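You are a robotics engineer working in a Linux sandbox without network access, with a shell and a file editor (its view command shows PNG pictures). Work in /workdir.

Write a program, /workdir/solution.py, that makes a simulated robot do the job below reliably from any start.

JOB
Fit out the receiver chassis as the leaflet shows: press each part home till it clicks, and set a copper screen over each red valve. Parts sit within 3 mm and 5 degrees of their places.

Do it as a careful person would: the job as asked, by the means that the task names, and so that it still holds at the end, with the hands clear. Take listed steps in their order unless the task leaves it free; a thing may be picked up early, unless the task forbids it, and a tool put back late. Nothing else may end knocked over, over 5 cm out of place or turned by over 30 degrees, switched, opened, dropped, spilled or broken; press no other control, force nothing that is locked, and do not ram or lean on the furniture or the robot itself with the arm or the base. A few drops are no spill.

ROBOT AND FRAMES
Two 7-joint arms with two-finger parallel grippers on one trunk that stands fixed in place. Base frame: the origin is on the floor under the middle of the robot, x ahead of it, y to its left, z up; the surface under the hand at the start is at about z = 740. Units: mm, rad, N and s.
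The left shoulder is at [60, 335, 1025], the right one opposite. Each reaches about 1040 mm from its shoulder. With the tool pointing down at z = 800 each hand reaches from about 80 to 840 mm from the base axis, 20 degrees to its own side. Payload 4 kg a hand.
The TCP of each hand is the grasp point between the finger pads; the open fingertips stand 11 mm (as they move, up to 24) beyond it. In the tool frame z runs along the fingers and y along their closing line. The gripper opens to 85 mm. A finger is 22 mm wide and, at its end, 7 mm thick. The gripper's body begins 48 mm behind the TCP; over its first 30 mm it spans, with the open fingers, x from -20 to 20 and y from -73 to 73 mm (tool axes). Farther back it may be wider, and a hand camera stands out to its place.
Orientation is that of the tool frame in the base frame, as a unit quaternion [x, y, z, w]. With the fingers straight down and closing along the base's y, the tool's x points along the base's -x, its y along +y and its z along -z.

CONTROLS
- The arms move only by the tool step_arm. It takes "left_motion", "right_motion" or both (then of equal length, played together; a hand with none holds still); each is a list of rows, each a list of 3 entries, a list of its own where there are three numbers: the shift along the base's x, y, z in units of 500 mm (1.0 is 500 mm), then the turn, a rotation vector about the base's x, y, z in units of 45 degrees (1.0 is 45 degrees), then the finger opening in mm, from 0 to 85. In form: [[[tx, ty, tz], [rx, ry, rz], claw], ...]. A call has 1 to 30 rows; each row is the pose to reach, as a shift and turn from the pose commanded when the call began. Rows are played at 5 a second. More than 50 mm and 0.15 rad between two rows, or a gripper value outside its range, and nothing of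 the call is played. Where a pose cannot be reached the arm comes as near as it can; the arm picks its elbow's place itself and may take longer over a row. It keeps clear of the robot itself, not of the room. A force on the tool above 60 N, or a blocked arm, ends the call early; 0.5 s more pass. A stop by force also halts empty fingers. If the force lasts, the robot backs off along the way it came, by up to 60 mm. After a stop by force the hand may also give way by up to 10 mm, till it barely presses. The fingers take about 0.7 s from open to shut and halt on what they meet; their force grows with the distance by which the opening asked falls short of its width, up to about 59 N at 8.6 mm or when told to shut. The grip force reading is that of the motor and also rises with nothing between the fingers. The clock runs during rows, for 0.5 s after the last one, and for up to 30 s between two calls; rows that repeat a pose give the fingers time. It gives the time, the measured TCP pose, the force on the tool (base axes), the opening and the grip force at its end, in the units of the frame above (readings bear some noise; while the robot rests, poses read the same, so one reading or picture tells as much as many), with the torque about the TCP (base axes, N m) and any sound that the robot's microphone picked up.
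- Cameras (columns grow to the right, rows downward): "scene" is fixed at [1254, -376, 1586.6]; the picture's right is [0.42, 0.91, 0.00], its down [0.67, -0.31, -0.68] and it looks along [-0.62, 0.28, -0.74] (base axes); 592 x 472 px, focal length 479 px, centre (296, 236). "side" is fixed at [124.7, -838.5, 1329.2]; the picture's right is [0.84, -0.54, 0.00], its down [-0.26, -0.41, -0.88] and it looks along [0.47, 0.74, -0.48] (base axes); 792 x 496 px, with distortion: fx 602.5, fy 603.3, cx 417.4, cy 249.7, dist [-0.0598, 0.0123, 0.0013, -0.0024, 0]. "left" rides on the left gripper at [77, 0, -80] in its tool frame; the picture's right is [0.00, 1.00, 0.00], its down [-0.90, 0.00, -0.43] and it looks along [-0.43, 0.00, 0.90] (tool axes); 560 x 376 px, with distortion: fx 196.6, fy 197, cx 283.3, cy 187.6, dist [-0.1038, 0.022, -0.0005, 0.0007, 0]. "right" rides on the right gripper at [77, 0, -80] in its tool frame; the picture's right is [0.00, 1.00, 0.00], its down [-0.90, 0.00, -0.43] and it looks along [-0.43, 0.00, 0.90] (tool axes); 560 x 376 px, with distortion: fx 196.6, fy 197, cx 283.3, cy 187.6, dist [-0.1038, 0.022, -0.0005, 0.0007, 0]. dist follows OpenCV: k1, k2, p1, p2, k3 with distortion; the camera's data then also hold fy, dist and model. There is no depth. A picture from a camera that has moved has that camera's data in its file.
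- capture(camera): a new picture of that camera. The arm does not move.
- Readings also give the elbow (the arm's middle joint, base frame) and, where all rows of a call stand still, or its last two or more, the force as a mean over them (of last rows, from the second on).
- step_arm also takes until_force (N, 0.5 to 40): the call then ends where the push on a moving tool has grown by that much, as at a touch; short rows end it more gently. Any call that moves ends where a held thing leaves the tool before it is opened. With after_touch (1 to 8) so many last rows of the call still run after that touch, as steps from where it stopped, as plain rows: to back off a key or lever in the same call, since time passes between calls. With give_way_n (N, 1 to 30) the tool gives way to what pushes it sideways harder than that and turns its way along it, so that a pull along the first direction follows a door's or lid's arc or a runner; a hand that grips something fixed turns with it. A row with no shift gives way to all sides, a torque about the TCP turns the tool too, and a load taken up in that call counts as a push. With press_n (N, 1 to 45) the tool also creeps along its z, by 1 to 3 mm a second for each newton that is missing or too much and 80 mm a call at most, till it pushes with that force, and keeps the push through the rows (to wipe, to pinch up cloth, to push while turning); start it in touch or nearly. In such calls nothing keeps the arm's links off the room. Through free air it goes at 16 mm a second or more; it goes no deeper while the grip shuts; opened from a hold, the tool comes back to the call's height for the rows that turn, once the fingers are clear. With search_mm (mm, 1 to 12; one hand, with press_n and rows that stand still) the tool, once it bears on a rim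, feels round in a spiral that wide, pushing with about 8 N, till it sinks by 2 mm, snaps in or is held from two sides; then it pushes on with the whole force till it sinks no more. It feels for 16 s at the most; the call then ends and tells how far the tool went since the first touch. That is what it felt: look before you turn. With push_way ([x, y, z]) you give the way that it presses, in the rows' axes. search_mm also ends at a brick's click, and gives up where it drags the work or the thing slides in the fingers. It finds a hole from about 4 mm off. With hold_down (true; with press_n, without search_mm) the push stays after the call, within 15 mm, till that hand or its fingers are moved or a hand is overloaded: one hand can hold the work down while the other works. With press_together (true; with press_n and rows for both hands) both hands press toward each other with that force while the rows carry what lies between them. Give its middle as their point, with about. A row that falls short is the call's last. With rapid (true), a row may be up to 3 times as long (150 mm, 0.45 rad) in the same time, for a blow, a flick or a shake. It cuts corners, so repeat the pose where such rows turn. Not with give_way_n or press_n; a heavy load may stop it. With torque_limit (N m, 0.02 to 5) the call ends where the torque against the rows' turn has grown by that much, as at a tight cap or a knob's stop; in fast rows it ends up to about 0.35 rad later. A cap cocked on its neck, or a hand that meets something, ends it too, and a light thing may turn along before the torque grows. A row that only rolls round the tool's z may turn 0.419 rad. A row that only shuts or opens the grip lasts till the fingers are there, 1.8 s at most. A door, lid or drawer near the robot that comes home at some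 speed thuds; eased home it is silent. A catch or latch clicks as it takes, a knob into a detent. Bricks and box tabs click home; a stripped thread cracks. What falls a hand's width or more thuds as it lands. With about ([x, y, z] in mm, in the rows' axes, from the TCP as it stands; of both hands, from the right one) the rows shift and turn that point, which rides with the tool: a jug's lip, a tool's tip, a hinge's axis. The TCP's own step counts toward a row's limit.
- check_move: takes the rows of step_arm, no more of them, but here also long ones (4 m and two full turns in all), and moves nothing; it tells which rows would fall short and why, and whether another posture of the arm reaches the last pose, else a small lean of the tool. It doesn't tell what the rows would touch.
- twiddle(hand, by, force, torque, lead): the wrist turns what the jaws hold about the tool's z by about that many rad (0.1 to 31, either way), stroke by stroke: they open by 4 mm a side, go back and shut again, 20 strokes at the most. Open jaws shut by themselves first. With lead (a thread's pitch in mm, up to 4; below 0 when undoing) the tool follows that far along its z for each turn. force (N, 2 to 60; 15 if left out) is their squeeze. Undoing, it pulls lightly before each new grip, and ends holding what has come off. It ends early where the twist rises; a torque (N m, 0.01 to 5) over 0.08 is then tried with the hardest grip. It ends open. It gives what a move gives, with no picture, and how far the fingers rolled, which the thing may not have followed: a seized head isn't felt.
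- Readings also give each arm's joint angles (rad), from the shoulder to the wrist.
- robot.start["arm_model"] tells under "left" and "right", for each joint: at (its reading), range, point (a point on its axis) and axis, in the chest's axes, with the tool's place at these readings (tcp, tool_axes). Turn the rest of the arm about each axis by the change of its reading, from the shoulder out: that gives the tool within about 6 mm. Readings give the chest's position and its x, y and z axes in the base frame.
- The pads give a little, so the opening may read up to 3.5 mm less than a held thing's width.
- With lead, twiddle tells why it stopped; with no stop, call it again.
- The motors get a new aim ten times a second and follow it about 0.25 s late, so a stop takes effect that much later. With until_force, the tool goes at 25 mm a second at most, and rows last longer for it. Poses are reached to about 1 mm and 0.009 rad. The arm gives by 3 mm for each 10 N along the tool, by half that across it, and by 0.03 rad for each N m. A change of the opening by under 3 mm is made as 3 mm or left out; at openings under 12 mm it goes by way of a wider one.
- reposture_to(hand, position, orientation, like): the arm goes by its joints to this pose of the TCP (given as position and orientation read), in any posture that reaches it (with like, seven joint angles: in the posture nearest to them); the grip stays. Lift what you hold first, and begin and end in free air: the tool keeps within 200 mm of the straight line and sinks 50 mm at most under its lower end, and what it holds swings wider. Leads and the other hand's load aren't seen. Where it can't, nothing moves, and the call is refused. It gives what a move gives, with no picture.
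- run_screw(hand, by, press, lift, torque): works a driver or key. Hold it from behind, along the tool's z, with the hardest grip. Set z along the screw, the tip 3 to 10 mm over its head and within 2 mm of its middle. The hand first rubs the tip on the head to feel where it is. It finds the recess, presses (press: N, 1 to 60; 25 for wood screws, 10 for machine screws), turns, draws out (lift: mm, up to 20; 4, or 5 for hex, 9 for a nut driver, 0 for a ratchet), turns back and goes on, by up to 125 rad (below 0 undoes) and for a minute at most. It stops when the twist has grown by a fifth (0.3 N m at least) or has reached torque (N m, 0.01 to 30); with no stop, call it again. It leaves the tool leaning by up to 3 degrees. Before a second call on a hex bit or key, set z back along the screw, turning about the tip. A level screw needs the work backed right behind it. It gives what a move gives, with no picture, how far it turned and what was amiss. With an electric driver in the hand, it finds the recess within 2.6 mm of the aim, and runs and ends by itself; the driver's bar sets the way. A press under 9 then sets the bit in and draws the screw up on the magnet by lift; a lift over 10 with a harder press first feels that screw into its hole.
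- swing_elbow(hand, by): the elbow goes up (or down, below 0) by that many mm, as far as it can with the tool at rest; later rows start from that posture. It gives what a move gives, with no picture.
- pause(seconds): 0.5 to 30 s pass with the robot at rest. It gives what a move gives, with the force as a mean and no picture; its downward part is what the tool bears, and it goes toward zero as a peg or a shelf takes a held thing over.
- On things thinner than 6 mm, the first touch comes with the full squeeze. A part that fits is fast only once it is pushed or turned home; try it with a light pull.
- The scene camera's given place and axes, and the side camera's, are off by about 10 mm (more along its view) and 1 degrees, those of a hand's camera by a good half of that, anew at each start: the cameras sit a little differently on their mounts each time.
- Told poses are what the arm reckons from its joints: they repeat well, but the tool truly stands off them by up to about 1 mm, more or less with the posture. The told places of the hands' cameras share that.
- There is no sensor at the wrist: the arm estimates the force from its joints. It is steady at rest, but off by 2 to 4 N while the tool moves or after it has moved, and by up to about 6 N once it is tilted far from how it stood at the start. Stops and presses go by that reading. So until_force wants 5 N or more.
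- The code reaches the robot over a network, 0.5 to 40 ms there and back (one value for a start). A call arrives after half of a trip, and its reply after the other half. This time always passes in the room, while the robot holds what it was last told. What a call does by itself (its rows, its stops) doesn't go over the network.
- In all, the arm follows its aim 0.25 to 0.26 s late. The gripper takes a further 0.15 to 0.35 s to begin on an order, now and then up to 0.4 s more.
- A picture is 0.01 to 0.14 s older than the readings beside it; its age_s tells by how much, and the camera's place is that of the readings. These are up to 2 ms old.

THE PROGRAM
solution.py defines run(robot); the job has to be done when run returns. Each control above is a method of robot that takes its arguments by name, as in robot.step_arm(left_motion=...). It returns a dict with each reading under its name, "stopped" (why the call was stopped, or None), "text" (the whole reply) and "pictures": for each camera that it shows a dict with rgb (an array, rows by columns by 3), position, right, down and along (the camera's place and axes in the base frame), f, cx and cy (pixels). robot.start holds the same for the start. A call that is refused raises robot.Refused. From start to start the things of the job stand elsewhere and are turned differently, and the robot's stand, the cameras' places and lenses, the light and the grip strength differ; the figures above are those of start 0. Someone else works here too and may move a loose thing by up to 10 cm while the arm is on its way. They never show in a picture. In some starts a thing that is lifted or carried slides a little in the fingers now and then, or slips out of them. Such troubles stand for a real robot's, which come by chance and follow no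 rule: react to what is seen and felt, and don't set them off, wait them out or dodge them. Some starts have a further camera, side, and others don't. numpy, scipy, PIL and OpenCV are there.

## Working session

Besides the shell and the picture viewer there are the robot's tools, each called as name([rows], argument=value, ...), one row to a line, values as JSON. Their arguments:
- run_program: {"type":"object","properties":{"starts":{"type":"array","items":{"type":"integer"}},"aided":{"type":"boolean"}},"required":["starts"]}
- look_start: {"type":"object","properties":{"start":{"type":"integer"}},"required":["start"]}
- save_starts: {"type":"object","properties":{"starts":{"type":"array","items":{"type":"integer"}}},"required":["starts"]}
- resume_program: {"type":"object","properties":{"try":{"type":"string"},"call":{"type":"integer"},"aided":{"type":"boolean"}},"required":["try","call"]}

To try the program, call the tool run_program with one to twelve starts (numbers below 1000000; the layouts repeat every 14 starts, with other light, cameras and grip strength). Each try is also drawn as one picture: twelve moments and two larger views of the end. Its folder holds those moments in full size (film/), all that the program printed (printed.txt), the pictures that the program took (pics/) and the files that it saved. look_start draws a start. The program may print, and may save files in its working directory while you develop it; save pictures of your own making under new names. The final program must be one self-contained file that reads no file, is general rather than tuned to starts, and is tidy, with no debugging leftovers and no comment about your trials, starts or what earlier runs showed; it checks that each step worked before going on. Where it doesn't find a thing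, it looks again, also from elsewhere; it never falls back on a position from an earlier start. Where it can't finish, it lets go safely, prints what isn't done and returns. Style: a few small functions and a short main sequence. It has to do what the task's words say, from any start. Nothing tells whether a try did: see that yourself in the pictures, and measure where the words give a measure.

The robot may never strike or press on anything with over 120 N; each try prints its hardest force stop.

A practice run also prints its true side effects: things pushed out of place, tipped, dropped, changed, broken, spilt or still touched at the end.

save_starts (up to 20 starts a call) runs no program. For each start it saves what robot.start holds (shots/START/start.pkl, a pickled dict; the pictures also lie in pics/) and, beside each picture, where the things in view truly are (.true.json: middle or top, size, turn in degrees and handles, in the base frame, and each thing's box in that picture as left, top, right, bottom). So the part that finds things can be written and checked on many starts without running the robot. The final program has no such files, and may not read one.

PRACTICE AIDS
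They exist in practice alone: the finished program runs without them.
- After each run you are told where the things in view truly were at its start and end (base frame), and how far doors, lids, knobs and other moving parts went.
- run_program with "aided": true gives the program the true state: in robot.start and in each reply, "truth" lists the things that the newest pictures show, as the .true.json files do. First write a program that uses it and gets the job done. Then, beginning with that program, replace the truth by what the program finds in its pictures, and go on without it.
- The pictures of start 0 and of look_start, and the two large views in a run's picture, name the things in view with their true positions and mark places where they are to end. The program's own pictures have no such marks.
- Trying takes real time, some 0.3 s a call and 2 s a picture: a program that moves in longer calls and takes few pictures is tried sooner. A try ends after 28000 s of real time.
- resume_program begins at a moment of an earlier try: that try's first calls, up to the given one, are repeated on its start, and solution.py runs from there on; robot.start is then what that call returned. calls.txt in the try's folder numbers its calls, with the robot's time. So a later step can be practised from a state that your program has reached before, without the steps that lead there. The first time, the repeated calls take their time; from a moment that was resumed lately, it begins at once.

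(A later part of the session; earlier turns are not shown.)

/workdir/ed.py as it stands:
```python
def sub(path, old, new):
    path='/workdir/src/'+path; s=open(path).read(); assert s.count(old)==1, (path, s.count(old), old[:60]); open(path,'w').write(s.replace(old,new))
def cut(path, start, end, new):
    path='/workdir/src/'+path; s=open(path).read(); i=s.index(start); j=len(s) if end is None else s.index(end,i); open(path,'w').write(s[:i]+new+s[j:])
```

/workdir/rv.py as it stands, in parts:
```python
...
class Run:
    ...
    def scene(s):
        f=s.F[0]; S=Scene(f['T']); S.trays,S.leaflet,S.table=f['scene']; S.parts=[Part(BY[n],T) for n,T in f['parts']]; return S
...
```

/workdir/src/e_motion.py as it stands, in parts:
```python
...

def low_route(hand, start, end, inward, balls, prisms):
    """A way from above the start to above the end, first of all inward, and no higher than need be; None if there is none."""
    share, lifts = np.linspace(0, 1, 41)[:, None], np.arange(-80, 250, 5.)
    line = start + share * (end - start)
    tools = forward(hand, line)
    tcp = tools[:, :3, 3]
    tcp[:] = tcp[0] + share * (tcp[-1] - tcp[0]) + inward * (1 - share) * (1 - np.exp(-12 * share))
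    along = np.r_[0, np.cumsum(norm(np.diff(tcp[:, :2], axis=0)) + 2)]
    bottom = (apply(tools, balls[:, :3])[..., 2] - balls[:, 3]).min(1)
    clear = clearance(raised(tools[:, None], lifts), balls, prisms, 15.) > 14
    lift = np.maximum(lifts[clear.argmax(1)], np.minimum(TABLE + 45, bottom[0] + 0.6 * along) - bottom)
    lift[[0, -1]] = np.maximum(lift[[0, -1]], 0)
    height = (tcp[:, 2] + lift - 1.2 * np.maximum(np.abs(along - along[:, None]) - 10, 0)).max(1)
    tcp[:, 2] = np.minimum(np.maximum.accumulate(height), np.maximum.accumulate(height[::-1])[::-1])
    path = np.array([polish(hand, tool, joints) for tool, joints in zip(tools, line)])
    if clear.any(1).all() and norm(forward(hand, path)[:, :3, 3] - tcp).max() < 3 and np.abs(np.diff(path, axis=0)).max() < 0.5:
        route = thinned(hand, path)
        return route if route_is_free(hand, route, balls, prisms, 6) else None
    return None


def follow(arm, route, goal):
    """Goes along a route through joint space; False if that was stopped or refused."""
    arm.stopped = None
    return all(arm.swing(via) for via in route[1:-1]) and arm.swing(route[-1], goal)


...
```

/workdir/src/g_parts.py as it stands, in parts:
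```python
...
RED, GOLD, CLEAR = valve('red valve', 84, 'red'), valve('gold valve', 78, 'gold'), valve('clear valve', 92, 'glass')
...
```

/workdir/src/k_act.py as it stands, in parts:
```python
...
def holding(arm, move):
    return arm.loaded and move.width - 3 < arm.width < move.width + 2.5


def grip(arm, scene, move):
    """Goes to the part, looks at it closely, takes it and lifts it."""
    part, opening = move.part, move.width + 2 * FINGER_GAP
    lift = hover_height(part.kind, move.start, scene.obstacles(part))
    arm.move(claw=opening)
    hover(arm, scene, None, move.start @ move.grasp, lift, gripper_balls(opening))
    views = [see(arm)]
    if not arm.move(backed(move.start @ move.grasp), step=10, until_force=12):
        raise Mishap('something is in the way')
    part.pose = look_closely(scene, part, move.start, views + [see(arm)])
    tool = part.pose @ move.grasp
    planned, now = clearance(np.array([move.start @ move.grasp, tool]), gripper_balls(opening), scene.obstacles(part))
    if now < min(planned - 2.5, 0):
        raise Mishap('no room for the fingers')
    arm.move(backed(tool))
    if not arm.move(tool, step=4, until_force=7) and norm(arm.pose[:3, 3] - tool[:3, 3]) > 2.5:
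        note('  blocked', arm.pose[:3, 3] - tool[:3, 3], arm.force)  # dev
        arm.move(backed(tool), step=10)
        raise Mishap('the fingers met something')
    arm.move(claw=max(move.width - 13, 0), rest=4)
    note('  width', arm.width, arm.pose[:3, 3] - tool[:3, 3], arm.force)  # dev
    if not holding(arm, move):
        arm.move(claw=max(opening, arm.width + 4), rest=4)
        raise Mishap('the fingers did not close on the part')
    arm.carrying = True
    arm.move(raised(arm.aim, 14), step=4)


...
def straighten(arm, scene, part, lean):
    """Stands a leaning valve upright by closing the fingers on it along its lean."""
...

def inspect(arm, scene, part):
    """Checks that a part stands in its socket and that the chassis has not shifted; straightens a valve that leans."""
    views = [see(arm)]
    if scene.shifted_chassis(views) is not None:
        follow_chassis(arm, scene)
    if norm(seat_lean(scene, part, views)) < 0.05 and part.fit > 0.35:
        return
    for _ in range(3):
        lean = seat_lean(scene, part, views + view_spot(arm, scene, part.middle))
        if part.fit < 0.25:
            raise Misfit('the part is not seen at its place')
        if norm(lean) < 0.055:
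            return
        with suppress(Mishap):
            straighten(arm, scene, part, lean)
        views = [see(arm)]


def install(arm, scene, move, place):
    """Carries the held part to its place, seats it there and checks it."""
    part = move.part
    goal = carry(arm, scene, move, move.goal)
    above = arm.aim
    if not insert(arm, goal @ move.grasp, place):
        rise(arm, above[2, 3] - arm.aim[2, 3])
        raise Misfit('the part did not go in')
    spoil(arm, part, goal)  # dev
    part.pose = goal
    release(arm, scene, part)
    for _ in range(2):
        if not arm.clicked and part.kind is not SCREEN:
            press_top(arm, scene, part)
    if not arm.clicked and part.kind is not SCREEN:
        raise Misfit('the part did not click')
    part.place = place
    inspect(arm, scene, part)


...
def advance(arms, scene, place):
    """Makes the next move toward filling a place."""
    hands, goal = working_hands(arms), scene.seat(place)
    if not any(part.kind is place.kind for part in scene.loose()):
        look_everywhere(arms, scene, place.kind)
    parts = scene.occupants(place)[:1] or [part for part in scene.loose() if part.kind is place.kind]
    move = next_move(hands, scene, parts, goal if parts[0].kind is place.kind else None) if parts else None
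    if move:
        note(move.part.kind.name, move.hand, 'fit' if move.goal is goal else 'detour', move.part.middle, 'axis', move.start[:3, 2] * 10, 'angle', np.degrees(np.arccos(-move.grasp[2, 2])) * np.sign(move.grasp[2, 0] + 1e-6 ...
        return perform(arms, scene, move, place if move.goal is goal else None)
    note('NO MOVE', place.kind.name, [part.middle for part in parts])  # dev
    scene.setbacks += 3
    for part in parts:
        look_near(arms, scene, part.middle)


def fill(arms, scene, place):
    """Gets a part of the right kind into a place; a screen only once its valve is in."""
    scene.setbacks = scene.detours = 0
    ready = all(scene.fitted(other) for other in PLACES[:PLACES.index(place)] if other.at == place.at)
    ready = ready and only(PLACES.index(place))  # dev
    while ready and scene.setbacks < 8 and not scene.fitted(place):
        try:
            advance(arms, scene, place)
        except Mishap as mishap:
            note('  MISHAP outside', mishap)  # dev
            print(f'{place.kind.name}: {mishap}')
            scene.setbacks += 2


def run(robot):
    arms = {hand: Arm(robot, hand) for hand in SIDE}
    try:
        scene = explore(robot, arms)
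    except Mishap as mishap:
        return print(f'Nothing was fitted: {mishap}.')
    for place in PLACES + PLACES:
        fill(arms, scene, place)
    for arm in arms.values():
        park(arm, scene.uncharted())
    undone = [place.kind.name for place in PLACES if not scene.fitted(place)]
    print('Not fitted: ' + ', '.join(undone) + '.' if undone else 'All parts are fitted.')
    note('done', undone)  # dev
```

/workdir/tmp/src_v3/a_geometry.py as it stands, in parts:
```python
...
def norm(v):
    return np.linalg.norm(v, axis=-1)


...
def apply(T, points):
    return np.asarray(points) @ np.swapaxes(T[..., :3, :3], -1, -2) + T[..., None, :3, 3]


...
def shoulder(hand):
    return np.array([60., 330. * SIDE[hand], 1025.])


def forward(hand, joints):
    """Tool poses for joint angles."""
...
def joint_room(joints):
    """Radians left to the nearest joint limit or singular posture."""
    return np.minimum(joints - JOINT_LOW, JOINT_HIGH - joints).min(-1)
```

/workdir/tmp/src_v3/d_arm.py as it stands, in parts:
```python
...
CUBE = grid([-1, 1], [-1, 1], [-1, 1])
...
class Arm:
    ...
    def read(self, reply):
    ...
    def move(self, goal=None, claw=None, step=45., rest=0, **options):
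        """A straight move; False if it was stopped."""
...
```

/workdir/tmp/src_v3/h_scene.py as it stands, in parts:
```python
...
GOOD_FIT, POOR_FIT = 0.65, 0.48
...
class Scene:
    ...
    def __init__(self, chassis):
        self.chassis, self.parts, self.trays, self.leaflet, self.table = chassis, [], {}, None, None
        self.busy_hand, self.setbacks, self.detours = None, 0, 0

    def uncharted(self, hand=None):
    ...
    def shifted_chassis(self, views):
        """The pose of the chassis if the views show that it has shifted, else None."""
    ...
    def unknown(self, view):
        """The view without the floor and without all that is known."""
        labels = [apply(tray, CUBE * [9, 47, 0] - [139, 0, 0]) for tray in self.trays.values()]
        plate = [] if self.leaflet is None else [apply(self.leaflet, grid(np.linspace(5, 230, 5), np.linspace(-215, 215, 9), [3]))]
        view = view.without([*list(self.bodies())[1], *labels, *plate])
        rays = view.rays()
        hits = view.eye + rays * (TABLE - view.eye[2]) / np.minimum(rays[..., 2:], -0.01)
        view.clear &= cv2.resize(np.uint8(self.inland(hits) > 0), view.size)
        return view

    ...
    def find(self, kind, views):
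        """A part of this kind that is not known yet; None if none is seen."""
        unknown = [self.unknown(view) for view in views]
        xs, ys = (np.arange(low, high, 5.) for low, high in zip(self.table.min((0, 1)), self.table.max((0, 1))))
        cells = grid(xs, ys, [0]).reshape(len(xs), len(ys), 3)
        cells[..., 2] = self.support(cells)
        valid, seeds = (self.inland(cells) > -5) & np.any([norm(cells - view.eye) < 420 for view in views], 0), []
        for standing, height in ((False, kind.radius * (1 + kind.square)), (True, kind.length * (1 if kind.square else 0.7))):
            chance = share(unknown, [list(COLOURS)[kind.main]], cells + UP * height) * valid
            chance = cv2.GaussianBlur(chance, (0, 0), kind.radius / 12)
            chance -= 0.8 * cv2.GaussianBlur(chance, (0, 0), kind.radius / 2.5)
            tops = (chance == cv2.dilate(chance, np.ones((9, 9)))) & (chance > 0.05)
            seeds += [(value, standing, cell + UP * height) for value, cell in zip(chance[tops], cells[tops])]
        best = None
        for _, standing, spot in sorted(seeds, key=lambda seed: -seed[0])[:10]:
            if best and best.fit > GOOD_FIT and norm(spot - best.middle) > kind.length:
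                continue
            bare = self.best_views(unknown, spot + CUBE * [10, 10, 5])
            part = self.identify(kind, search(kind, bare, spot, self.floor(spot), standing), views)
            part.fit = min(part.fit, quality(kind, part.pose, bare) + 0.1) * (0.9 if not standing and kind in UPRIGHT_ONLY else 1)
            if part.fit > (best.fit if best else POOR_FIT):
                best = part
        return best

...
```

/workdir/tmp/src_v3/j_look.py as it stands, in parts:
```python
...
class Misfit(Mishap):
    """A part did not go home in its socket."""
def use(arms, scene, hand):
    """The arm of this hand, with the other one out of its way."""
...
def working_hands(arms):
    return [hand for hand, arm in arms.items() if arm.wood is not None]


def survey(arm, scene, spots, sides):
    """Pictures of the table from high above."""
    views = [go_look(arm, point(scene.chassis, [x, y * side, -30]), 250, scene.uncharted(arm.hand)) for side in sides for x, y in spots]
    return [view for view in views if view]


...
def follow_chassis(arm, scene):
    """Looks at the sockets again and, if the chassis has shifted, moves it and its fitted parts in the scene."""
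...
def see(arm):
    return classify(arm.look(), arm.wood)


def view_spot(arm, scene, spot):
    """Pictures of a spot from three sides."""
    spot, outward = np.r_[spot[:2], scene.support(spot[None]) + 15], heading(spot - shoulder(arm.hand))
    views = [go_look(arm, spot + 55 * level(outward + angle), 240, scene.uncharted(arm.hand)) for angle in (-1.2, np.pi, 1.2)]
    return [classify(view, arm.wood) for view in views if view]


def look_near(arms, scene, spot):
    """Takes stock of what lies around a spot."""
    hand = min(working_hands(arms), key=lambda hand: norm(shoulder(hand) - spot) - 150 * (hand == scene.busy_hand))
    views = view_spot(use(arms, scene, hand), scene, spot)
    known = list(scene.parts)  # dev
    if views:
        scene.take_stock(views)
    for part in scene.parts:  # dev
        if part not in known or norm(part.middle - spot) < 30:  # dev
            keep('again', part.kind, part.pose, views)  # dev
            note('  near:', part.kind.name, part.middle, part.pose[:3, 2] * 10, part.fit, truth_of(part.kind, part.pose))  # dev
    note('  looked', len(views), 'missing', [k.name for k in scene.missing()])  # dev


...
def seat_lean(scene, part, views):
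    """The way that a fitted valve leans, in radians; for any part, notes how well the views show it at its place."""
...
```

```bash
cd /workdir; export OMP_NUM_THREADS=1 OPENBLAS_NUM_THREADS=1; python - <<'EOF'
from ed import *
sub('h_scene.py','''        self.busy_hand, self.setbacks, self.detours = None, 0, 0
''','''        self.busy_hand, self.setbacks, self.detours, self.blanks = None, 0, 0, []
''')
sub('h_scene.py','''        """The view without the floor and without all that is known."""
        labels = [apply(tray, CUBE * [9, 47, 0] - [139, 0, 0]) for tray in self.trays.values()]
''','''        """The view without the floor, without all that is known and, unless a search has failed, without the trays' labels."""
        labels = [apply(tray, CUBE * [12, 48, 0] - [140, 0, 0]) for tray in self.trays.values() if self.setbacks < 4]
''')
sub('h_scene.py','''            if part.fit > (best.fit if best else POOR_FIT):
''','''            part.fit -= 0.15 * sum(blank.kind is kind and norm(blank.middle - part.middle) < 45 for blank in self.blanks)
            if part.fit > (best.fit if best else POOR_FIT):
''')
sub('k_act.py','''    if not holding(arm, move):
        arm.move(claw=max(opening, arm.width + 4), rest=4)
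''','''    if not holding(arm, move):
        if not arm.loaded:
            scene.parts.remove(part)
            scene.blanks.append(part)
        arm.move(claw=max(opening, arm.width + 4), rest=4)
''')
sub('k_act.py','''    scene.setbacks += 3
''','''    scene.setbacks += 4
''')
cut('k_act.py','def inspect(','def install','''def true_up(arm, scene, part, views):
    """Looks at a fitted part from three more sides, and straightens it if it is a valve that leans."""
    for _ in range(3):
        lean = seat_lean(scene, part, views + view_spot(arm, scene, part.middle))
        if part.fit < 0.25 or norm(lean) < 0.055:
            return
        with suppress(Mishap):
            straighten(arm, scene, part, lean)
        views = [see(arm)]


def inspect(arm, scene, part):
    """Checks that the chassis has not shifted and that a part stands upright in its socket."""
    views = [see(arm)]
    if scene.shifted_chassis(views) is not None:
        follow_chassis(arm, scene)
    if norm(seat_lean(scene, part, views)) > 0.05 or part.fit < 0.35:
        true_up(arm, scene, part, views)
    if part.fit < 0.25:
        raise Misfit('the part is not seen at its place')


''')
sub('k_act.py','''def run(robot):''','''def review(arms, scene):
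    """Checks once more that the valves without a screen stand upright."""
    for part in scene.parts:
        if part.place and part.kind in (GOLD, CLEAR):
            with suppress(Mishap):
                true_up(nearest_arm(arms, scene, part.middle), scene, part, [])


def run(robot):''')
sub('k_act.py','''        fill(arms, scene, place)
    for arm''','''        fill(arms, scene, place)
    review(arms, scene)
    for arm''')
sub('j_look.py','''def look_near(arms, scene, spot):
    """Takes stock of what lies around a spot."""
    hand = min(working_hands(arms), key=lambda hand: norm(shoulder(hand) - spot) - 150 * (hand == scene.busy_hand))
    views = view_spot(use(arms, scene, hand), scene, spot)
''','''def look_near(arms, scene, spot):
    """Takes stock of what lies around a spot."""
    views = view_spot(nearest_arm(arms, scene, spot), scene, spot)
''')
sub('j_look.py','''def survey(arm''','''def nearest_arm(arms, scene, spot):
    return use(arms, scene, min(working_hands(arms), key=lambda hand: norm(shoulder(hand) - spot) - 150 * (hand == scene.busy_hand)))


def survey(arm''')
EOF
cat > t26.py <<'EOF'
import t25,e_motion,k_act,sys
from t25 import *
orig=low_route
src=open('src/e_motion.py').read(); src=src[src.index('def low_route'):src.index('def follow')].replace("    if clear.any(1).all() and","    WHY.append((clear.any(1).all(),round(norm(forward(hand, path)[:, :3, 3] - tcp).max(),1),np.abs(np.diff(path, axis=0)).max().round(2),joint_room(path).min().round(2),int(np.minimum(path-JOINT_LOW,JOINT_HIGH-path).min(0).argmin())+1))\n    if clear.any(1).all() and")
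e_motion.WHY=WHY=[]; exec(src,e_motion.__dict__)
def lr(*a):
    r=e_motion.low_route(*a)
    if r is None: print('   fail',WHY[-1],forward(a[0],a[1])[:3,3],forward(a[0],a[2])[:3,3])
    return r
k_act.low_route=lr
from multiprocessing import Pool
with Pool(2) as P: P.map(one,sys.argv[1].split(','),1)
EOF
time timeout 550 python t26.py 122,100,101,102,104,105,106,107 2>&1 | tail -50 | sed 's/np.float64//g; s/np.True_/T/; s/np.False_/F/' | cut -c1-200
```

```text
   fail (T, (0.0), (0.2), (0.32), 6) [454.2  59.4 783.3] [575.3  85.5 887.4]
   fail (T, (0.0), (0.17), (0.45), 6) [454.2  59.4 783.3] [575.3  85.5 887.4]
   fail (T, (93.4), (1.13), (-0.87), 4) [454.2  59.4 783.3] [575.3  85.5 887.4]
   fail (T, (0.0), (0.21), (0.52), 7) [454.2  59.4 783.3] [562.8 107.1 887.4]
100 moves 20 high 1 mishap [] nomove ['large knob', 'large knob'] legs 5.4 t 8.7 cpu 0.7 h 55 max 89 edge 5.5 rest 157 out -186 cost [5.5 6.4 6.7]
   fail (F, (11.6), (0.22), (-0.2), 4) [443.6 399.5 787. ] [557.4 201.  857.5]
   fail (F, (1.7), (0.17), (-0.08), 4) [443.6 399.5 787. ] [557.4 201.  857.5]
   fail (F, (14.0), (0.28), (-0.19), 4) [443.6 399.5 787. ] [558.  196.3 857.5]
   fail (F, (0.1), (0.16), (0.07), 4) [443.6 399.5 787. ] [557.4 201.  857.5]
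   fail (F, (0.0), (0.16), (0.12), 4) [443.6 399.5 787. ] [558.  196.3 857.5]
122 moves 22 high 1 mishap [] nomove [] legs 5.1 t 8.6 cpu 0.7 h 55 max 91 edge 6.2 rest 157 out -127 cost [4.7 5.2 6.7]
   fail (T, (0.0), (0.2), (0.13), 4) [ 512.4 -473.4  777.8] [ 610.6 -149.7  851.3]
   fail (T, (13.8), (0.28), (-0.2), 4) [ 512.4 -473.4  777.8] [ 612.6 -142.3  851.3]
   fail (T, (12.4), (0.29), (-0.19), 4) [ 512.4 -473.4  777.8] [ 611.1 -153.5  851.3]
   fail (T, (161.5), (1.08), (-0.67), 4) [ 512.4 -473.4  777.8] [ 611.1 -153.5  851.3]
   fail (T, (1030.1), (6.88), (-4.14), 4) [ 512.4 -473.4  777.8] [ 611.1 -153.5  851.3]
   fail (T, (14.5), (0.37), (-0.21), 4) [ 502.2 -322.8  792. ] [753.4 -14.6 881. ]
   fail (T, (24.7), (0.36), (-0.39), 4) [ 502.2 -322.8  792. ] [749.6 -16.2 881. ]
   fail (T, (15.9), (0.3), (-0.19), 4) [ 866.7 -317.5  786.8] [ 674.3 -149.7  876.9]
   fail (T, (32.4), (0.42), (-0.19), 4) [ 581.6 -507.2  778.9] [748.1  30.2 875.6]
   fail (T, (408.3), (1.03), (-1.22), 4) [ 581.6 -507.2  778.9] [748.1  30.2 875.6]
101 moves 19 high 1 mishap [] nomove [] legs 6.1 t 11.2 cpu 0.9 h 57 max 91 edge 6.8 rest 157 out -130 cost [4.8 5.7 5.9]
   fail (T, (3.2), (0.16), (-0.19), 4) [495.    6.7 780.9] [751.3   9.6 859.7]
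   fail (T, (261.9), (1.65), (-0.21), 4) [495.    6.7 780.9] [754.2   8.4 859.7]
   fail (T, (23.7), (0.41), (-0.36), 4) [495.    6.7 780.9] [754.2   8.4 859.7]
   fail (T, (28.0), (0.39), (-0.44), 4) [495.    6.7 780.9] [751.3   9.6 859.7]
   fail (T, (589.4), (2.71), (-2.69), 4) [495.    6.7 780.9] [754.2   8.4 859.7]
   fail (T, (5.0), (0.18), (-0.25), 4) [ 489.6 -213.5  778.8] [ 694.6 -109.1  875.6]
102 moves 23 high 1 mishap [] nomove [] legs 5.3 t 9.6 cpu 0.7 h 54 max 89 edge 17.9 rest 95 out -217 cost [5.7 6.5 9.1]
   fail (T, (51.5), (0.75), (-0.33), 4) [ 431.7 -199.   778.9] [697.4  80.8 875.6]
   fail (T, (3.0), (0.18), (-0.16), 4) [ 431.7 -199.   778.9] [697.4  80.8 875.6]
   fail (T, (31.1), (0.32), (-0.46), 4) [ 431.7 -199.   778.9] [697.4  80.8 875.6]
   fail (T, (2.2), (0.18), (-0.11), 4) [ 431.7 -199.   778.9] [697.4  80.8 875.6]
   fail (T, (531.8), (2.48), (-0.82), 4) [ 431.7 -199.   778.9] [697.4  80.8 875.6]
104 moves 22 high 1 mishap [] nomove [] legs 5.1 t 8.7 cpu 0.7 h 57 max 89 edge 19.9 rest 157 out -185 cost [3.9 5.4 6.9]
   fail (T, (2.6), (0.17), (-0.17), 4) [ 443.  -295.7  781. ] [701.8 -70.  854.7]
   fail (T, (0.0), (0.08), (0.65), 4) [468.8 -66.5 783.4] [ 693.3 -140.3  860.9]
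   fail (T, (0.0), (0.08), (0.65), 4) [468.8 -66.5 783.4] [ 693.8 -144.1  860.9]
   fail (T, (0.0), (0.09), (0.58), 6) [468.8 -66.5 783.4] [ 693.3 -140.3  860.9]
   fail (T, (0.0), (0.08), (0.65), 4) [468.8 -66.5 783.4] [ 693.8 -144.1  860.9]
   fail (T, (0.0), (0.08), (0.65), 4) [468.8 -66.5 783.4] [ 693.3 -140.3  860.9]
   fail (T, (1267.7), (4.18), (-1.78), 4) [459.  388.8 784. ] [570.9 104.6 866.2]
   fail (T, (25.0), (0.34), (-0.36), 4) [459.  388.8 784. ] [570.9 104.6 866.2]
105 moves 22 high 1 mishap [] nomove [] legs 5.4 t 9.3 cpu 0.8 h 57 max 88 edge 3.4 rest 157 out -136 cost [5.5 6.1 7.9]
   fail (T, (1.6), (0.13), (-0.1), 4) [ 491.8 -198.3  789.4] [ 595.1 -249.5  830.8]
   fail (T, (146.3), (1.25), (-0.21), 4) [ 491.8 -198.3  789.4] [ 595.1 -249.5  830.8]
   fail (T, (13.4), (0.3), (-0.19), 4) [ 491.8 -198.3  789.4] [ 595.1 -249.5  830.8]
   fail (T, (17.7), (0.38), (-0.17), 4) [ 491.8 -198.3  789.4] [ 595.5 -246.5  830.8]
106 moves 23 high 0 mishap [] nomove [] legs 5.7 t 9.9 cpu 0.7 h 54 max 88 edge 0.6 rest 114 out -193 cost [4.3 5.4 6.9]
107 moves 25 high 0 mishap [] nomove [] legs 5.0 t 9.2 cpu 0.6 h 54 max 85 edge 1.9 rest 148 out -148 cost [4.  5.5 5.6]
real	4m10.018s
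user	7m41.501s
sys	0m2.250s
```

```bash
cd /workdir && ls && wc -l src/*.py
```

```text
__pycache__
bias.py
build.py
cam0.py
colours.json
data.py
ed.py
exp.py
fake.py
fit0.py
fit1.py
kin.py
kin0.py
kin1.py
lg.py
m1.py
m2.py
m3.py
m4.py
meas0.py
mkscenes.py
pics
runs
rv.py
rv2.py
shots
solution.py
src
start0
t1.py
t10.py
t11.py
t12.py
t13.py
t14.py
t15.py
t16.py
t17.py
t18.py
t19.py
t2.py
t20.py
t21.py
t22.py
t23.py
t24.py
t25.py
t26.py
t27.py
t28.py
t29.py
t3.py
t30.py
t31.py
t4.py
t5.py
t6.py
t7.py
t8.py
t9.py
tmp
train.py
train2.py
undef.py
v1.py
v2.py
view.py
x_press.py
   133 src/a_geometry.py
   108 src/b_camera.py
   117 src/c_chassis.py
   102 src/d_arm.py
   151 src/e_motion.py
    79 src/f_colours.py
   214 src/g_parts.py
   286 src/h_scene.py
   162 src/i_plan.py
   170 src/j_look.py
   344 src/k_act.py
    57 src/x_collect.py
    39 src/x_dev.py
  1962 total
```

```bash
cd /workdir && cat src/a_geometry.py src/d_arm.py src/e_motion.py
```

```text
import cv2
import numpy as np
from scipy.optimize import least_squares
from scipy.spatial.transform import Rotation

# ---------------------------------------------------------------- geometry

UP = np.array([0., 0., 1.])
TABLE = 740.


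def norm(v):
    return np.linalg.norm(v, axis=-1)


def unit(v):
    return v / (norm(v)[..., None] + 1e-12)


def pose(p=(0, 0, 0), R=np.eye(3)):
    """Homogeneous matrices from positions and rotation matrices, one or many."""
    p, R = np.asarray(p, float), np.asarray(R, float)
    T = np.zeros(np.broadcast_shapes(p.shape[:-1], R.shape[:-2]) + (4, 4))
    T[..., :3, :3], T[..., :3, 3], T[..., 3, 3] = R, p, 1
    return T


def turn(vector):
    vector = np.asarray(vector, float)
    return Rotation.from_rotvec(vector.reshape(-1, 3)).as_matrix().reshape(vector.shape + (3,))


def turn_y(angle):
    return turn(np.multiply.outer(angle, [0, 1, 0]))


def turn_z(angle):
    return turn(np.multiply.outer(angle, UP))


def axes(z, x):
    """Rotation with the given z axis and its x axis as near to x as can be."""
    z = unit(np.asarray(z, float))
    y = unit(np.cross(z, x))
    return np.stack([np.cross(y, z), y, np.broadcast_to(z, y.shape)], -1)


def inv(T):
    return np.linalg.inv(T)


def apply(T, points):
    return np.asarray(points) @ np.swapaxes(T[..., :3, :3], -1, -2) + T[..., None, :3, 3]


def point(T, p):
    return T[..., :3, :3] @ np.asarray(p, float) + T[..., :3, 3]


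def raised(T, height):
    return pose(np.multiply.outer(height, UP)) @ T


def heading(v):
    return np.arctan2(v[..., 1], v[..., 0])


def level(angle):
    return np.stack([np.cos(angle), np.sin(angle), np.zeros_like(angle)], -1)


def angle_between(a, b):
    return np.arccos(np.clip((unit(a) * unit(b)).sum(-1), -1, 1))


def grid(*values):
    return np.stack(np.meshgrid(*values, indexing='ij'), -1).reshape(-1, len(values)).astype(float)


# -------------------------------------------------------------- kinematics

SIDE = {'left': 1, 'right': -1}
JOINT_SIGN = {'left': np.array([-1, 1, 1, 1, 1, 1, 1]), 'right': np.array([1, 1, -1, 1, -1, 1, -1])}
UPPER_ARM, FOREARM, HAND = 420.6, 314.4, 309.3
JOINT_LOW = np.array([-3.05, 0.1, -3.05, 0.1, -3.05, 0.15, -3.05])
JOINT_HIGH = np.array([3.05, 2.2, 3.05, 2.53, 3.05, 2.04, 3.05])
HALF_TURN = np.diag([-1., -1., 1.])


def shoulder(hand):
    return np.array([60., 330. * SIDE[hand], 1025.])


def forward(hand, joints):
    """Tool poses for joint angles."""
    a = np.moveaxis(joints * JOINT_SIGN[hand], -1, 0)
    upper = turn_z(a[0]) @ turn_y(a[1])
    fore = upper @ turn_z(a[2]) @ turn_y(a[3])
    tool = fore @ turn_z(a[4]) @ turn_y(a[5]) @ turn_z(a[6]) @ HALF_TURN
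    wrist = upper @ [0, 11.8 * SIDE[hand], UPPER_ARM] + fore @ [0, -12.7 * SIDE[hand], FOREARM]
    return pose(shoulder(hand) + wrist + tool[..., 2] * HAND, tool)


def stray(hand, joints, trim):
    """The motion from where the arm reckons its tool to be to where it is, for joint errors in milliradians."""
    return forward(hand, joints + trim / 1000) @ inv(forward(hand, joints))


def inverse(hand, T, swivel):
    """Approximate joint angles for tool poses; swivel lowers the elbow outward."""
    reach = point(T, [0, 0, -HAND]) - shoulder(hand)
    bend = np.arccos(np.clip((norm(reach) ** 2 - UPPER_ARM ** 2 - FOREARM ** 2) / (2 * UPPER_ARM * FOREARM), -1, 1))
    rise = np.arctan2(FOREARM * np.sin(bend), UPPER_ARM + FOREARM * np.cos(bend))
    upper = axes(reach, -UP) @ turn_z(-swivel * SIDE[hand]) @ turn_y(-rise)
    wrist = np.swapaxes(upper @ turn_y(bend), -1, -2) @ T[..., :3, :3] @ HALF_TURN

    def euler(M):
        return [heading(M[..., 2]), np.arccos(np.clip(M[..., 2, 2], -1, 1)), np.arctan2(M[..., 2, 1], -M[..., 2, 0])]
    return np.stack(np.broadcast_arrays(*euler(upper), bend, *euler(wrist)), -1) * JOINT_SIGN[hand]


def polish(hand, T, joints):
    """Exact joint angles next to approximate ones."""
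    for _ in range(4):
        tried = forward(hand, joints + np.r_[np.zeros((1, 7)), np.eye(7) * 1e-4])
        miss = np.c_[(tried[:, :3, 3] - T[:3, 3]) / 300, Rotation.from_matrix(tried[:, :3, :3] @ T[:3, :3].T).as_rotvec()]
        joints = joints - np.linalg.pinv((miss[1:] - miss[0]).T * 1e4, 0.01) @ miss[0]
    return joints


def joint_room(joints):
    """Radians left to the nearest joint limit or singular posture."""
    return np.minimum(joints - JOINT_LOW, JOINT_HIGH - joints).min(-1)
from c_chassis import *

# ---------------------------------------------------------------------- arms

CUBE = grid([-1, 1], [-1, 1], [-1, 1])
WRIST_BALLS = np.array([[0, 0, -100, 37], [0, 0, -135, 40], [0, 0, -170, 40], [0, 0, -205, 40], [0, 0, -240, 42],
                        [0, 0, -275, 48], [0, 0, -310, 50], [84, 0, -97, 23], [52, 0, -118, 16], [-42, 0, -105, 20],
                        [57, -38, -157, 20], [57, 0, -157, 20], [57, 38, -157, 20]], float)


def fingertip(opening):
    """How far the fingertips stand beyond the TCP."""
    return np.sqrt(57.5 ** 2 - (opening / 2 - 5.5) ** 2) - 32.8


def gripper_links(opening):
    """The palm and the links of both fingers, each as rows of balls (x, y, z, radius) in the tool frame."""
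    y, z = opening / 2, fingertip(opening)
    pad = np.r_[grid([-10.5, 0, 10.5], [y + 0.5, y + 6.5], [z - 0.5], [0.5]),
                grid([-7.5, 0, 7.5], [y + 3.5], z - np.array([5, 12, 20, 30]), [3.5])]
    knuckle, pin = grid([-13, 0, 13], [y + 7.5], [z - 44.5], [7]), grid([-6, 6], [y + 25.5], [z - 51], [8])
    back = np.r_[grid([-5, 5], [y + 9], z - np.array([11, 21, 31]), [4]), grid([-5, 5], [y + 16], [z - 40], [8]), pin]
    outer = np.r_[pin, grid([0], [40 + 0.25 * opening], [-58], [13]), grid([0], [49 + 0.13 * opening], [-80], [14])]
    inner = np.r_[knuckle, grid([-11, 11], [y / 2 + 10], [z / 2 - 62], [9])]
    fingers = [link * [1, side, 1, 1] for link in (pad, back, outer, inner) for side in (1, -1)]
    return fingers + [grid([-6, 6], [-22, 0, 22], [-68], [21])]


def gripper_balls(opening):
    return np.vstack(gripper_links(opening) + [WRIST_BALLS])


class Arm:
    """One arm with its latest readings, its commanded pose and its camera."""

    def __init__(self, robot, hand):
        self.robot, self.hand, self.clicked, self.carrying = robot, hand, False, False
        self.trim, self.mounts, self.wood = np.zeros(13), [], None
        self.read(robot.start)
        self.aim, self.claw = self.pose, min(float(self.width), 85.)
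        self.mount = inv(self.told) @ View(robot.start['pictures'][hand]).told

    def read(self, reply):
        def value(name):
            return np.array(reply[f'{self.hand}_{name}'], float)
        self.told = pose(value('position'), Rotation.from_quat(value('orientation')).as_matrix())
        self.joints, self.force, self.width = value('joint angles'), value('wrist_force'), value('grip_width')
        self.pose, self.stopped = stray(self.hand, self.joints, self.trim[6:]) @ self.told, reply['stopped']
        heard = str(reply.get('heard'))
        if 'snap' in heard or 'pop' in heard:
            self.clicked = heard.rfind('snap') > heard.rfind('pop')

    @property
    def loaded(self):
        return self.width > self.claw + 3

    def move(self, goal=None, claw=None, step=45., rest=0, **options):
        """A straight move; False if it was stopped."""
        goal = self.aim if goal is None else goal
        self.claw = self.claw if claw is None else float(claw)
        shift = goal[:3, 3] - self.aim[:3, 3]
        twist = Rotation.from_matrix(goal[:3, :3] @ self.aim[:3, :3].T).as_rotvec()
        count = int(max(min(norm(shift) / step, 29 - rest), norm(shift) / 48, norm(twist) / 0.14)) + 1
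        shares = np.minimum(np.arange(1, count + rest + 1) / count, 1)
        rows = [[list(s * shift / 500), list(s * twist * 4 / np.pi), self.claw] for s in shares]
        self.read(self.robot.step_arm(**{self.hand + '_motion': rows}, **options))
        self.aim = self.pose if self.stopped or 'press_n' in options else goal
        return not self.stopped

    def swing(self, joints, goal=None, splits=4):
        """A move along the straight line in joint space, in short legs; False if it was stopped or refused."""
        path = forward(self.hand, np.linspace(self.joints, joints, 9))
        goal, tcp = path[-1] if goal is None else goal, path[:, :3, 3]
        far = (np.abs(joints - self.joints) * [1, 1, 1, 1, 0.7, 0.7, 0.2]).max()
        bow, sag = norm(tcp - np.linspace(tcp[0], tcp[-1], 9)).max(), tcp[[0, -1], 2].min() - tcp[:, 2].min()
        if splits == 0 or (far < 1.1 and bow < 110 and sag < 30):
            told = inv(stray(self.hand, joints, self.trim[6:])) @ goal
            try:
                self.read(self.robot.reposture_to(hand=self.hand, position=list(told[:3, 3]), like=list(joints),
                                                  orientation=list(Rotation.from_matrix(told[:3, :3]).as_quat())))
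                self.aim = self.pose if self.stopped else goal
                return not self.stopped
            except self.robot.Refused:
                if splits == 0 or far < 0.3:
                    return False
        return self.swing((self.joints + joints) / 2, None, splits - 1) and self.swing(joints, goal, splits - 1)

    def look(self):
        """A picture of the hand's camera."""
        view = View(self.robot.capture(camera=self.hand)['pictures'][self.hand])
        self.mounts.append(inv(self.told) @ view.told)
        self.mount = np.median(self.mounts, 0)
        view.hand, view.joints, view.mount, view.opening = self.hand, self.joints, self.mount, float(self.width)
        return mask_gripper(view.correct(self.trim))


def mask_gripper(view):
    view.clear[:] = 1
    for link in gripper_links(view.opening):
        corners = (link[:, None, :3] + link[:, None, 3:] * CUBE * 0.75).reshape(-1, 3)
        view.cover(view.clear, apply(view.tool, corners), 0, rim=2)
    return view
from d_arm import *

# ------------------------------------------------------ obstacles and travel
# An obstacle is an upright prism: x, y, yaw, half length, half width, corner radius, top, slope of the top.

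SWIVELS = np.array([-0.3, 0.1, 0.5, 0.9, 1.3])
LONGEST_REACH = 726.


def prism(T, x, y, top, half=(0, 0), radius=0., slope=0.):
    """An obstacle given in the level frame T."""
    at = point(T, [x, y, top])
    return [at[0], at[1], heading(T[:3, 0]), *half, radius, at[2], slope]


def distances(points, prisms):
    """Signed distance from each point to each prism."""
    x, y, yaw, half_x, half_y, radius, top, slope = np.asarray(prisms, np.float32).T
    px, py, pz = np.moveaxis(np.asarray(points, np.float32)[..., None, :], -1, 0)
    u, v = (px - x) * np.cos(yaw) + (py - y) * np.sin(yaw), (py - y) * np.cos(yaw) - (px - x) * np.sin(yaw)
    a, b = np.abs(u) - half_x, np.abs(v) - half_y
    beside = np.sqrt(np.maximum(a, 0) ** 2 + np.maximum(b, 0) ** 2) + np.minimum(np.maximum(a, b), 0) - radius
    above = (pz - top - slope * np.clip(u, -half_x, half_x)) / np.sqrt(1 + slope ** 2)
    return np.sqrt(np.maximum(beside, 0) ** 2 + np.maximum(above, 0) ** 2) + np.minimum(np.maximum(beside, above), 0)


def gaps_to(T, balls, prisms, enough=40.):
    """For each prism, its least gap to the balls as each of the poses T carries them."""
    centres = apply(T.reshape(-1, 4, 4), balls[:, :3])
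    gaps = np.full((len(prisms), len(centres)), enough)
    for gap, obstacle in zip(gaps, np.asarray(prisms)):
        extent = np.hypot(obstacle[3], obstacle[4]) + obstacle[5] + enough + balls[:, 3]
        near = ((centres[..., 2] < obstacle[6] + abs(obstacle[7]) * obstacle[3] + enough + balls[:, 3])
                & (np.abs(centres[..., 0] - obstacle[0]) < extent) & (np.abs(centres[..., 1] - obstacle[1]) < extent))
        rows, columns = np.nonzero(near)
        np.minimum.at(gap, rows, distances(centres[rows, columns], [obstacle])[:, 0] - balls[columns, 3])
    return gaps.reshape((len(prisms),) + T.shape[:-2])


def clearance(T, balls, prisms, enough=40.):
    return gaps_to(T, balls, prisms, enough).min(0)


def postures(hand, T, lift=0.):
    """Joint angles for each pose and swivel that serve up to lift mm higher, and their cost (inf: none)."""
    T = T[..., None, :, :]
    low, high = inverse(hand, T, SWIVELS), inverse(hand, raised(T, lift), SWIVELS)
    reach = np.maximum(*[norm(point(P, [0, 0, -HAND]) - shoulder(hand)) for P in (T, raised(T, lift))])
    room = np.minimum(joint_room(low), joint_room(high))
    cost = (np.maximum(0.45 - room, 0) * 6 + np.maximum(reach - 705, 0) * 0.05 + np.abs(SWIVELS - 0.5) * 0.4)
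    return high, np.where((room > 0.17) & (reach < LONGEST_REACH) & (np.abs(high - low).max(-1) < 0.9), cost, np.inf)


def route_is_free(hand, route, balls, prisms, margin=20):
    """Whether the hand keeps well clear of all things, or at least gains room as it leaves the ends of the route."""
    path = np.vstack([np.linspace(a, b, 40) for a, b in zip(route, route[1:])])
    tools = forward(hand, path)
    gaps, tcp = gaps_to(tools, balls, prisms), tools[:, :3, 3]
    needed = np.min([gaps[:, [k]] - 2 + 0.1 * np.maximum(norm(tcp - tcp[k]) - 40, 0) for k in (0, -1)], 0)
    return joint_room(path[1:]).min() > min(0, joint_room(path[0])) and (gaps > np.minimum(needed, margin)).all()


def routes(start, end):
    """Ways through joint space, the lowest first."""
    yield [start, end]
    for lift in (0.08, 0.16, 0.28, 0.45):
        for fold in (0., 0.5):
            up = np.array([0, -lift - fold / 2, 0, fold, 0, 0, 0])
            yield [start, (start + end) / 2 + up, end]
            yield [start, start + up, end + up, end]


def thinned(hand, path):
    """The stops of a joint path that are needed to keep the tool near it."""
    shortcut = forward(hand, np.linspace(path[0], path[-1], 100))[:, :3, 3]
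    misses = norm(forward(hand, path)[:, None, :3, 3] - shortcut).min(1)
    k = misses.argmax()
    return [path[0], path[-1]] if misses[k] < 8 else thinned(hand, path[:k + 1])[:-1] + thinned(hand, path[k:])


def low_route(hand, start, end, inward, balls, prisms):
    """A way from above the start to above the end, first of all inward, and no higher than need be; None if there is none."""
    share, lifts = np.linspace(0, 1, 41)[:, None], np.arange(-80, 250, 5.)
    line = start + share * (end - start)
    tools = forward(hand, line)
    tcp = tools[:, :3, 3]
    tcp[:] = tcp[0] + share * (tcp[-1] - tcp[0]) + inward * (1 - share) * (1 - np.exp(-12 * share))
    along = np.r_[0, np.cumsum(norm(np.diff(tcp[:, :2], axis=0)) + 2)]
    bottom = (apply(tools, balls[:, :3])[..., 2] - balls[:, 3]).min(1)
    clear = clearance(raised(tools[:, None], lifts), balls, prisms, 15.) > 14
    lift = np.maximum(lifts[clear.argmax(1)], np.minimum(TABLE + 45, bottom[0] + 0.6 * along) - bottom)
    lift[[0, -1]] = np.maximum(lift[[0, -1]], 0)
    height = (tcp[:, 2] + lift - 1.2 * np.maximum(np.abs(along - along[:, None]) - 10, 0)).max(1)
    tcp[:, 2] = np.minimum(np.maximum.accumulate(height), np.maximum.accumulate(height[::-1])[::-1])
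    path = np.array([polish(hand, tool, joints) for tool, joints in zip(tools, line)])
    if clear.any(1).all() and norm(forward(hand, path)[:, :3, 3] - tcp).max() < 3 and np.abs(np.diff(path, axis=0)).max() < 0.5:
        route = thinned(hand, path)
        return route if route_is_free(hand, route, balls, prisms, 6) else None
    return None


def follow(arm, route, goal):
    """Goes along a route through joint space; False if that was stopped or refused."""
    arm.stopped = None
    return all(arm.swing(via) for via in route[1:-1]) and arm.swing(route[-1], goal)


def travel(arm, choices, balls, prisms):
    """Takes the hand through free air to the first choice (tool pose, joints) that it can get to; False if to none."""
    for goal, joints in choices:
        route = next((route for route in routes(arm.joints, polish(arm.hand, goal, joints))
                      if route_is_free(arm.hand, route, balls, prisms)), None)
        note('  no route', goal[:3, 3]) if route is None else None  # dev
        if route and follow(arm, route, goal):
            return True
        if route and arm.stopped:
            break
    return False


def easiest(tools, joints, cost):
    """The choices of tool pose and joints that cost least."""
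    return [(tools[k], joints[k, s]) for k, s in zip(*np.unravel_index(np.argsort(cost, None)[:5], cost.shape)) if cost[k, s] < np.inf]


def go_look(arm, spot, distance, prisms, yaw=None, slant=0):
    """A picture of a spot from as near to the slant (0: straight above) as the arm can get; None if it cannot get near."""
    outward = heading(spot - shoulder(arm.hand))
    roll, lean, side = grid(np.radians([-50, -25, 0, 25, 50]) if yaw is None else [yaw], np.radians(np.arange(0, 50, 8)),
                            np.radians([0, -60, 60])).T
    along = level(outward + side) * np.sin(lean)[:, None] - UP * np.cos(lean)[:, None]
    cameras = pose(spot - distance * along, axes(along, level(outward + roll - np.pi / 2)))
    tools = cameras @ inv(arm.mount)
    balls = gripper_balls(arm.claw)
    joints, cost = postures(arm.hand, tools)
    cost = cost + 0.5 * np.abs(joints - arm.joints).max(-1) + 4 * np.abs(lean - np.radians(slant))[:, None]
    cost[clearance(tools, balls, prisms) < 15] = np.inf
    return arm.look() if travel(arm, easiest(tools, joints, cost), balls, prisms) else None


def rest_pose(hand):
    return pose([300, 480 * SIDE[hand], 1040], axes([0.35, 0.2 * SIDE[hand], -1], [1, 0, 0]))


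def park(arm, prisms):
    goal = rest_pose(arm.hand)
    if norm(arm.pose[:3, 3] - goal[:3, 3]) < 20:
        return True
    tools = goal @ pose(R=turn_z(np.radians([0, 60, -60, 110, -110])))
    joints, cost = postures(arm.hand, tools)
    return travel(arm, easiest(tools, joints, cost + np.abs(joints - arm.joints).max(-1)), gripper_balls(arm.claw), prisms)
```

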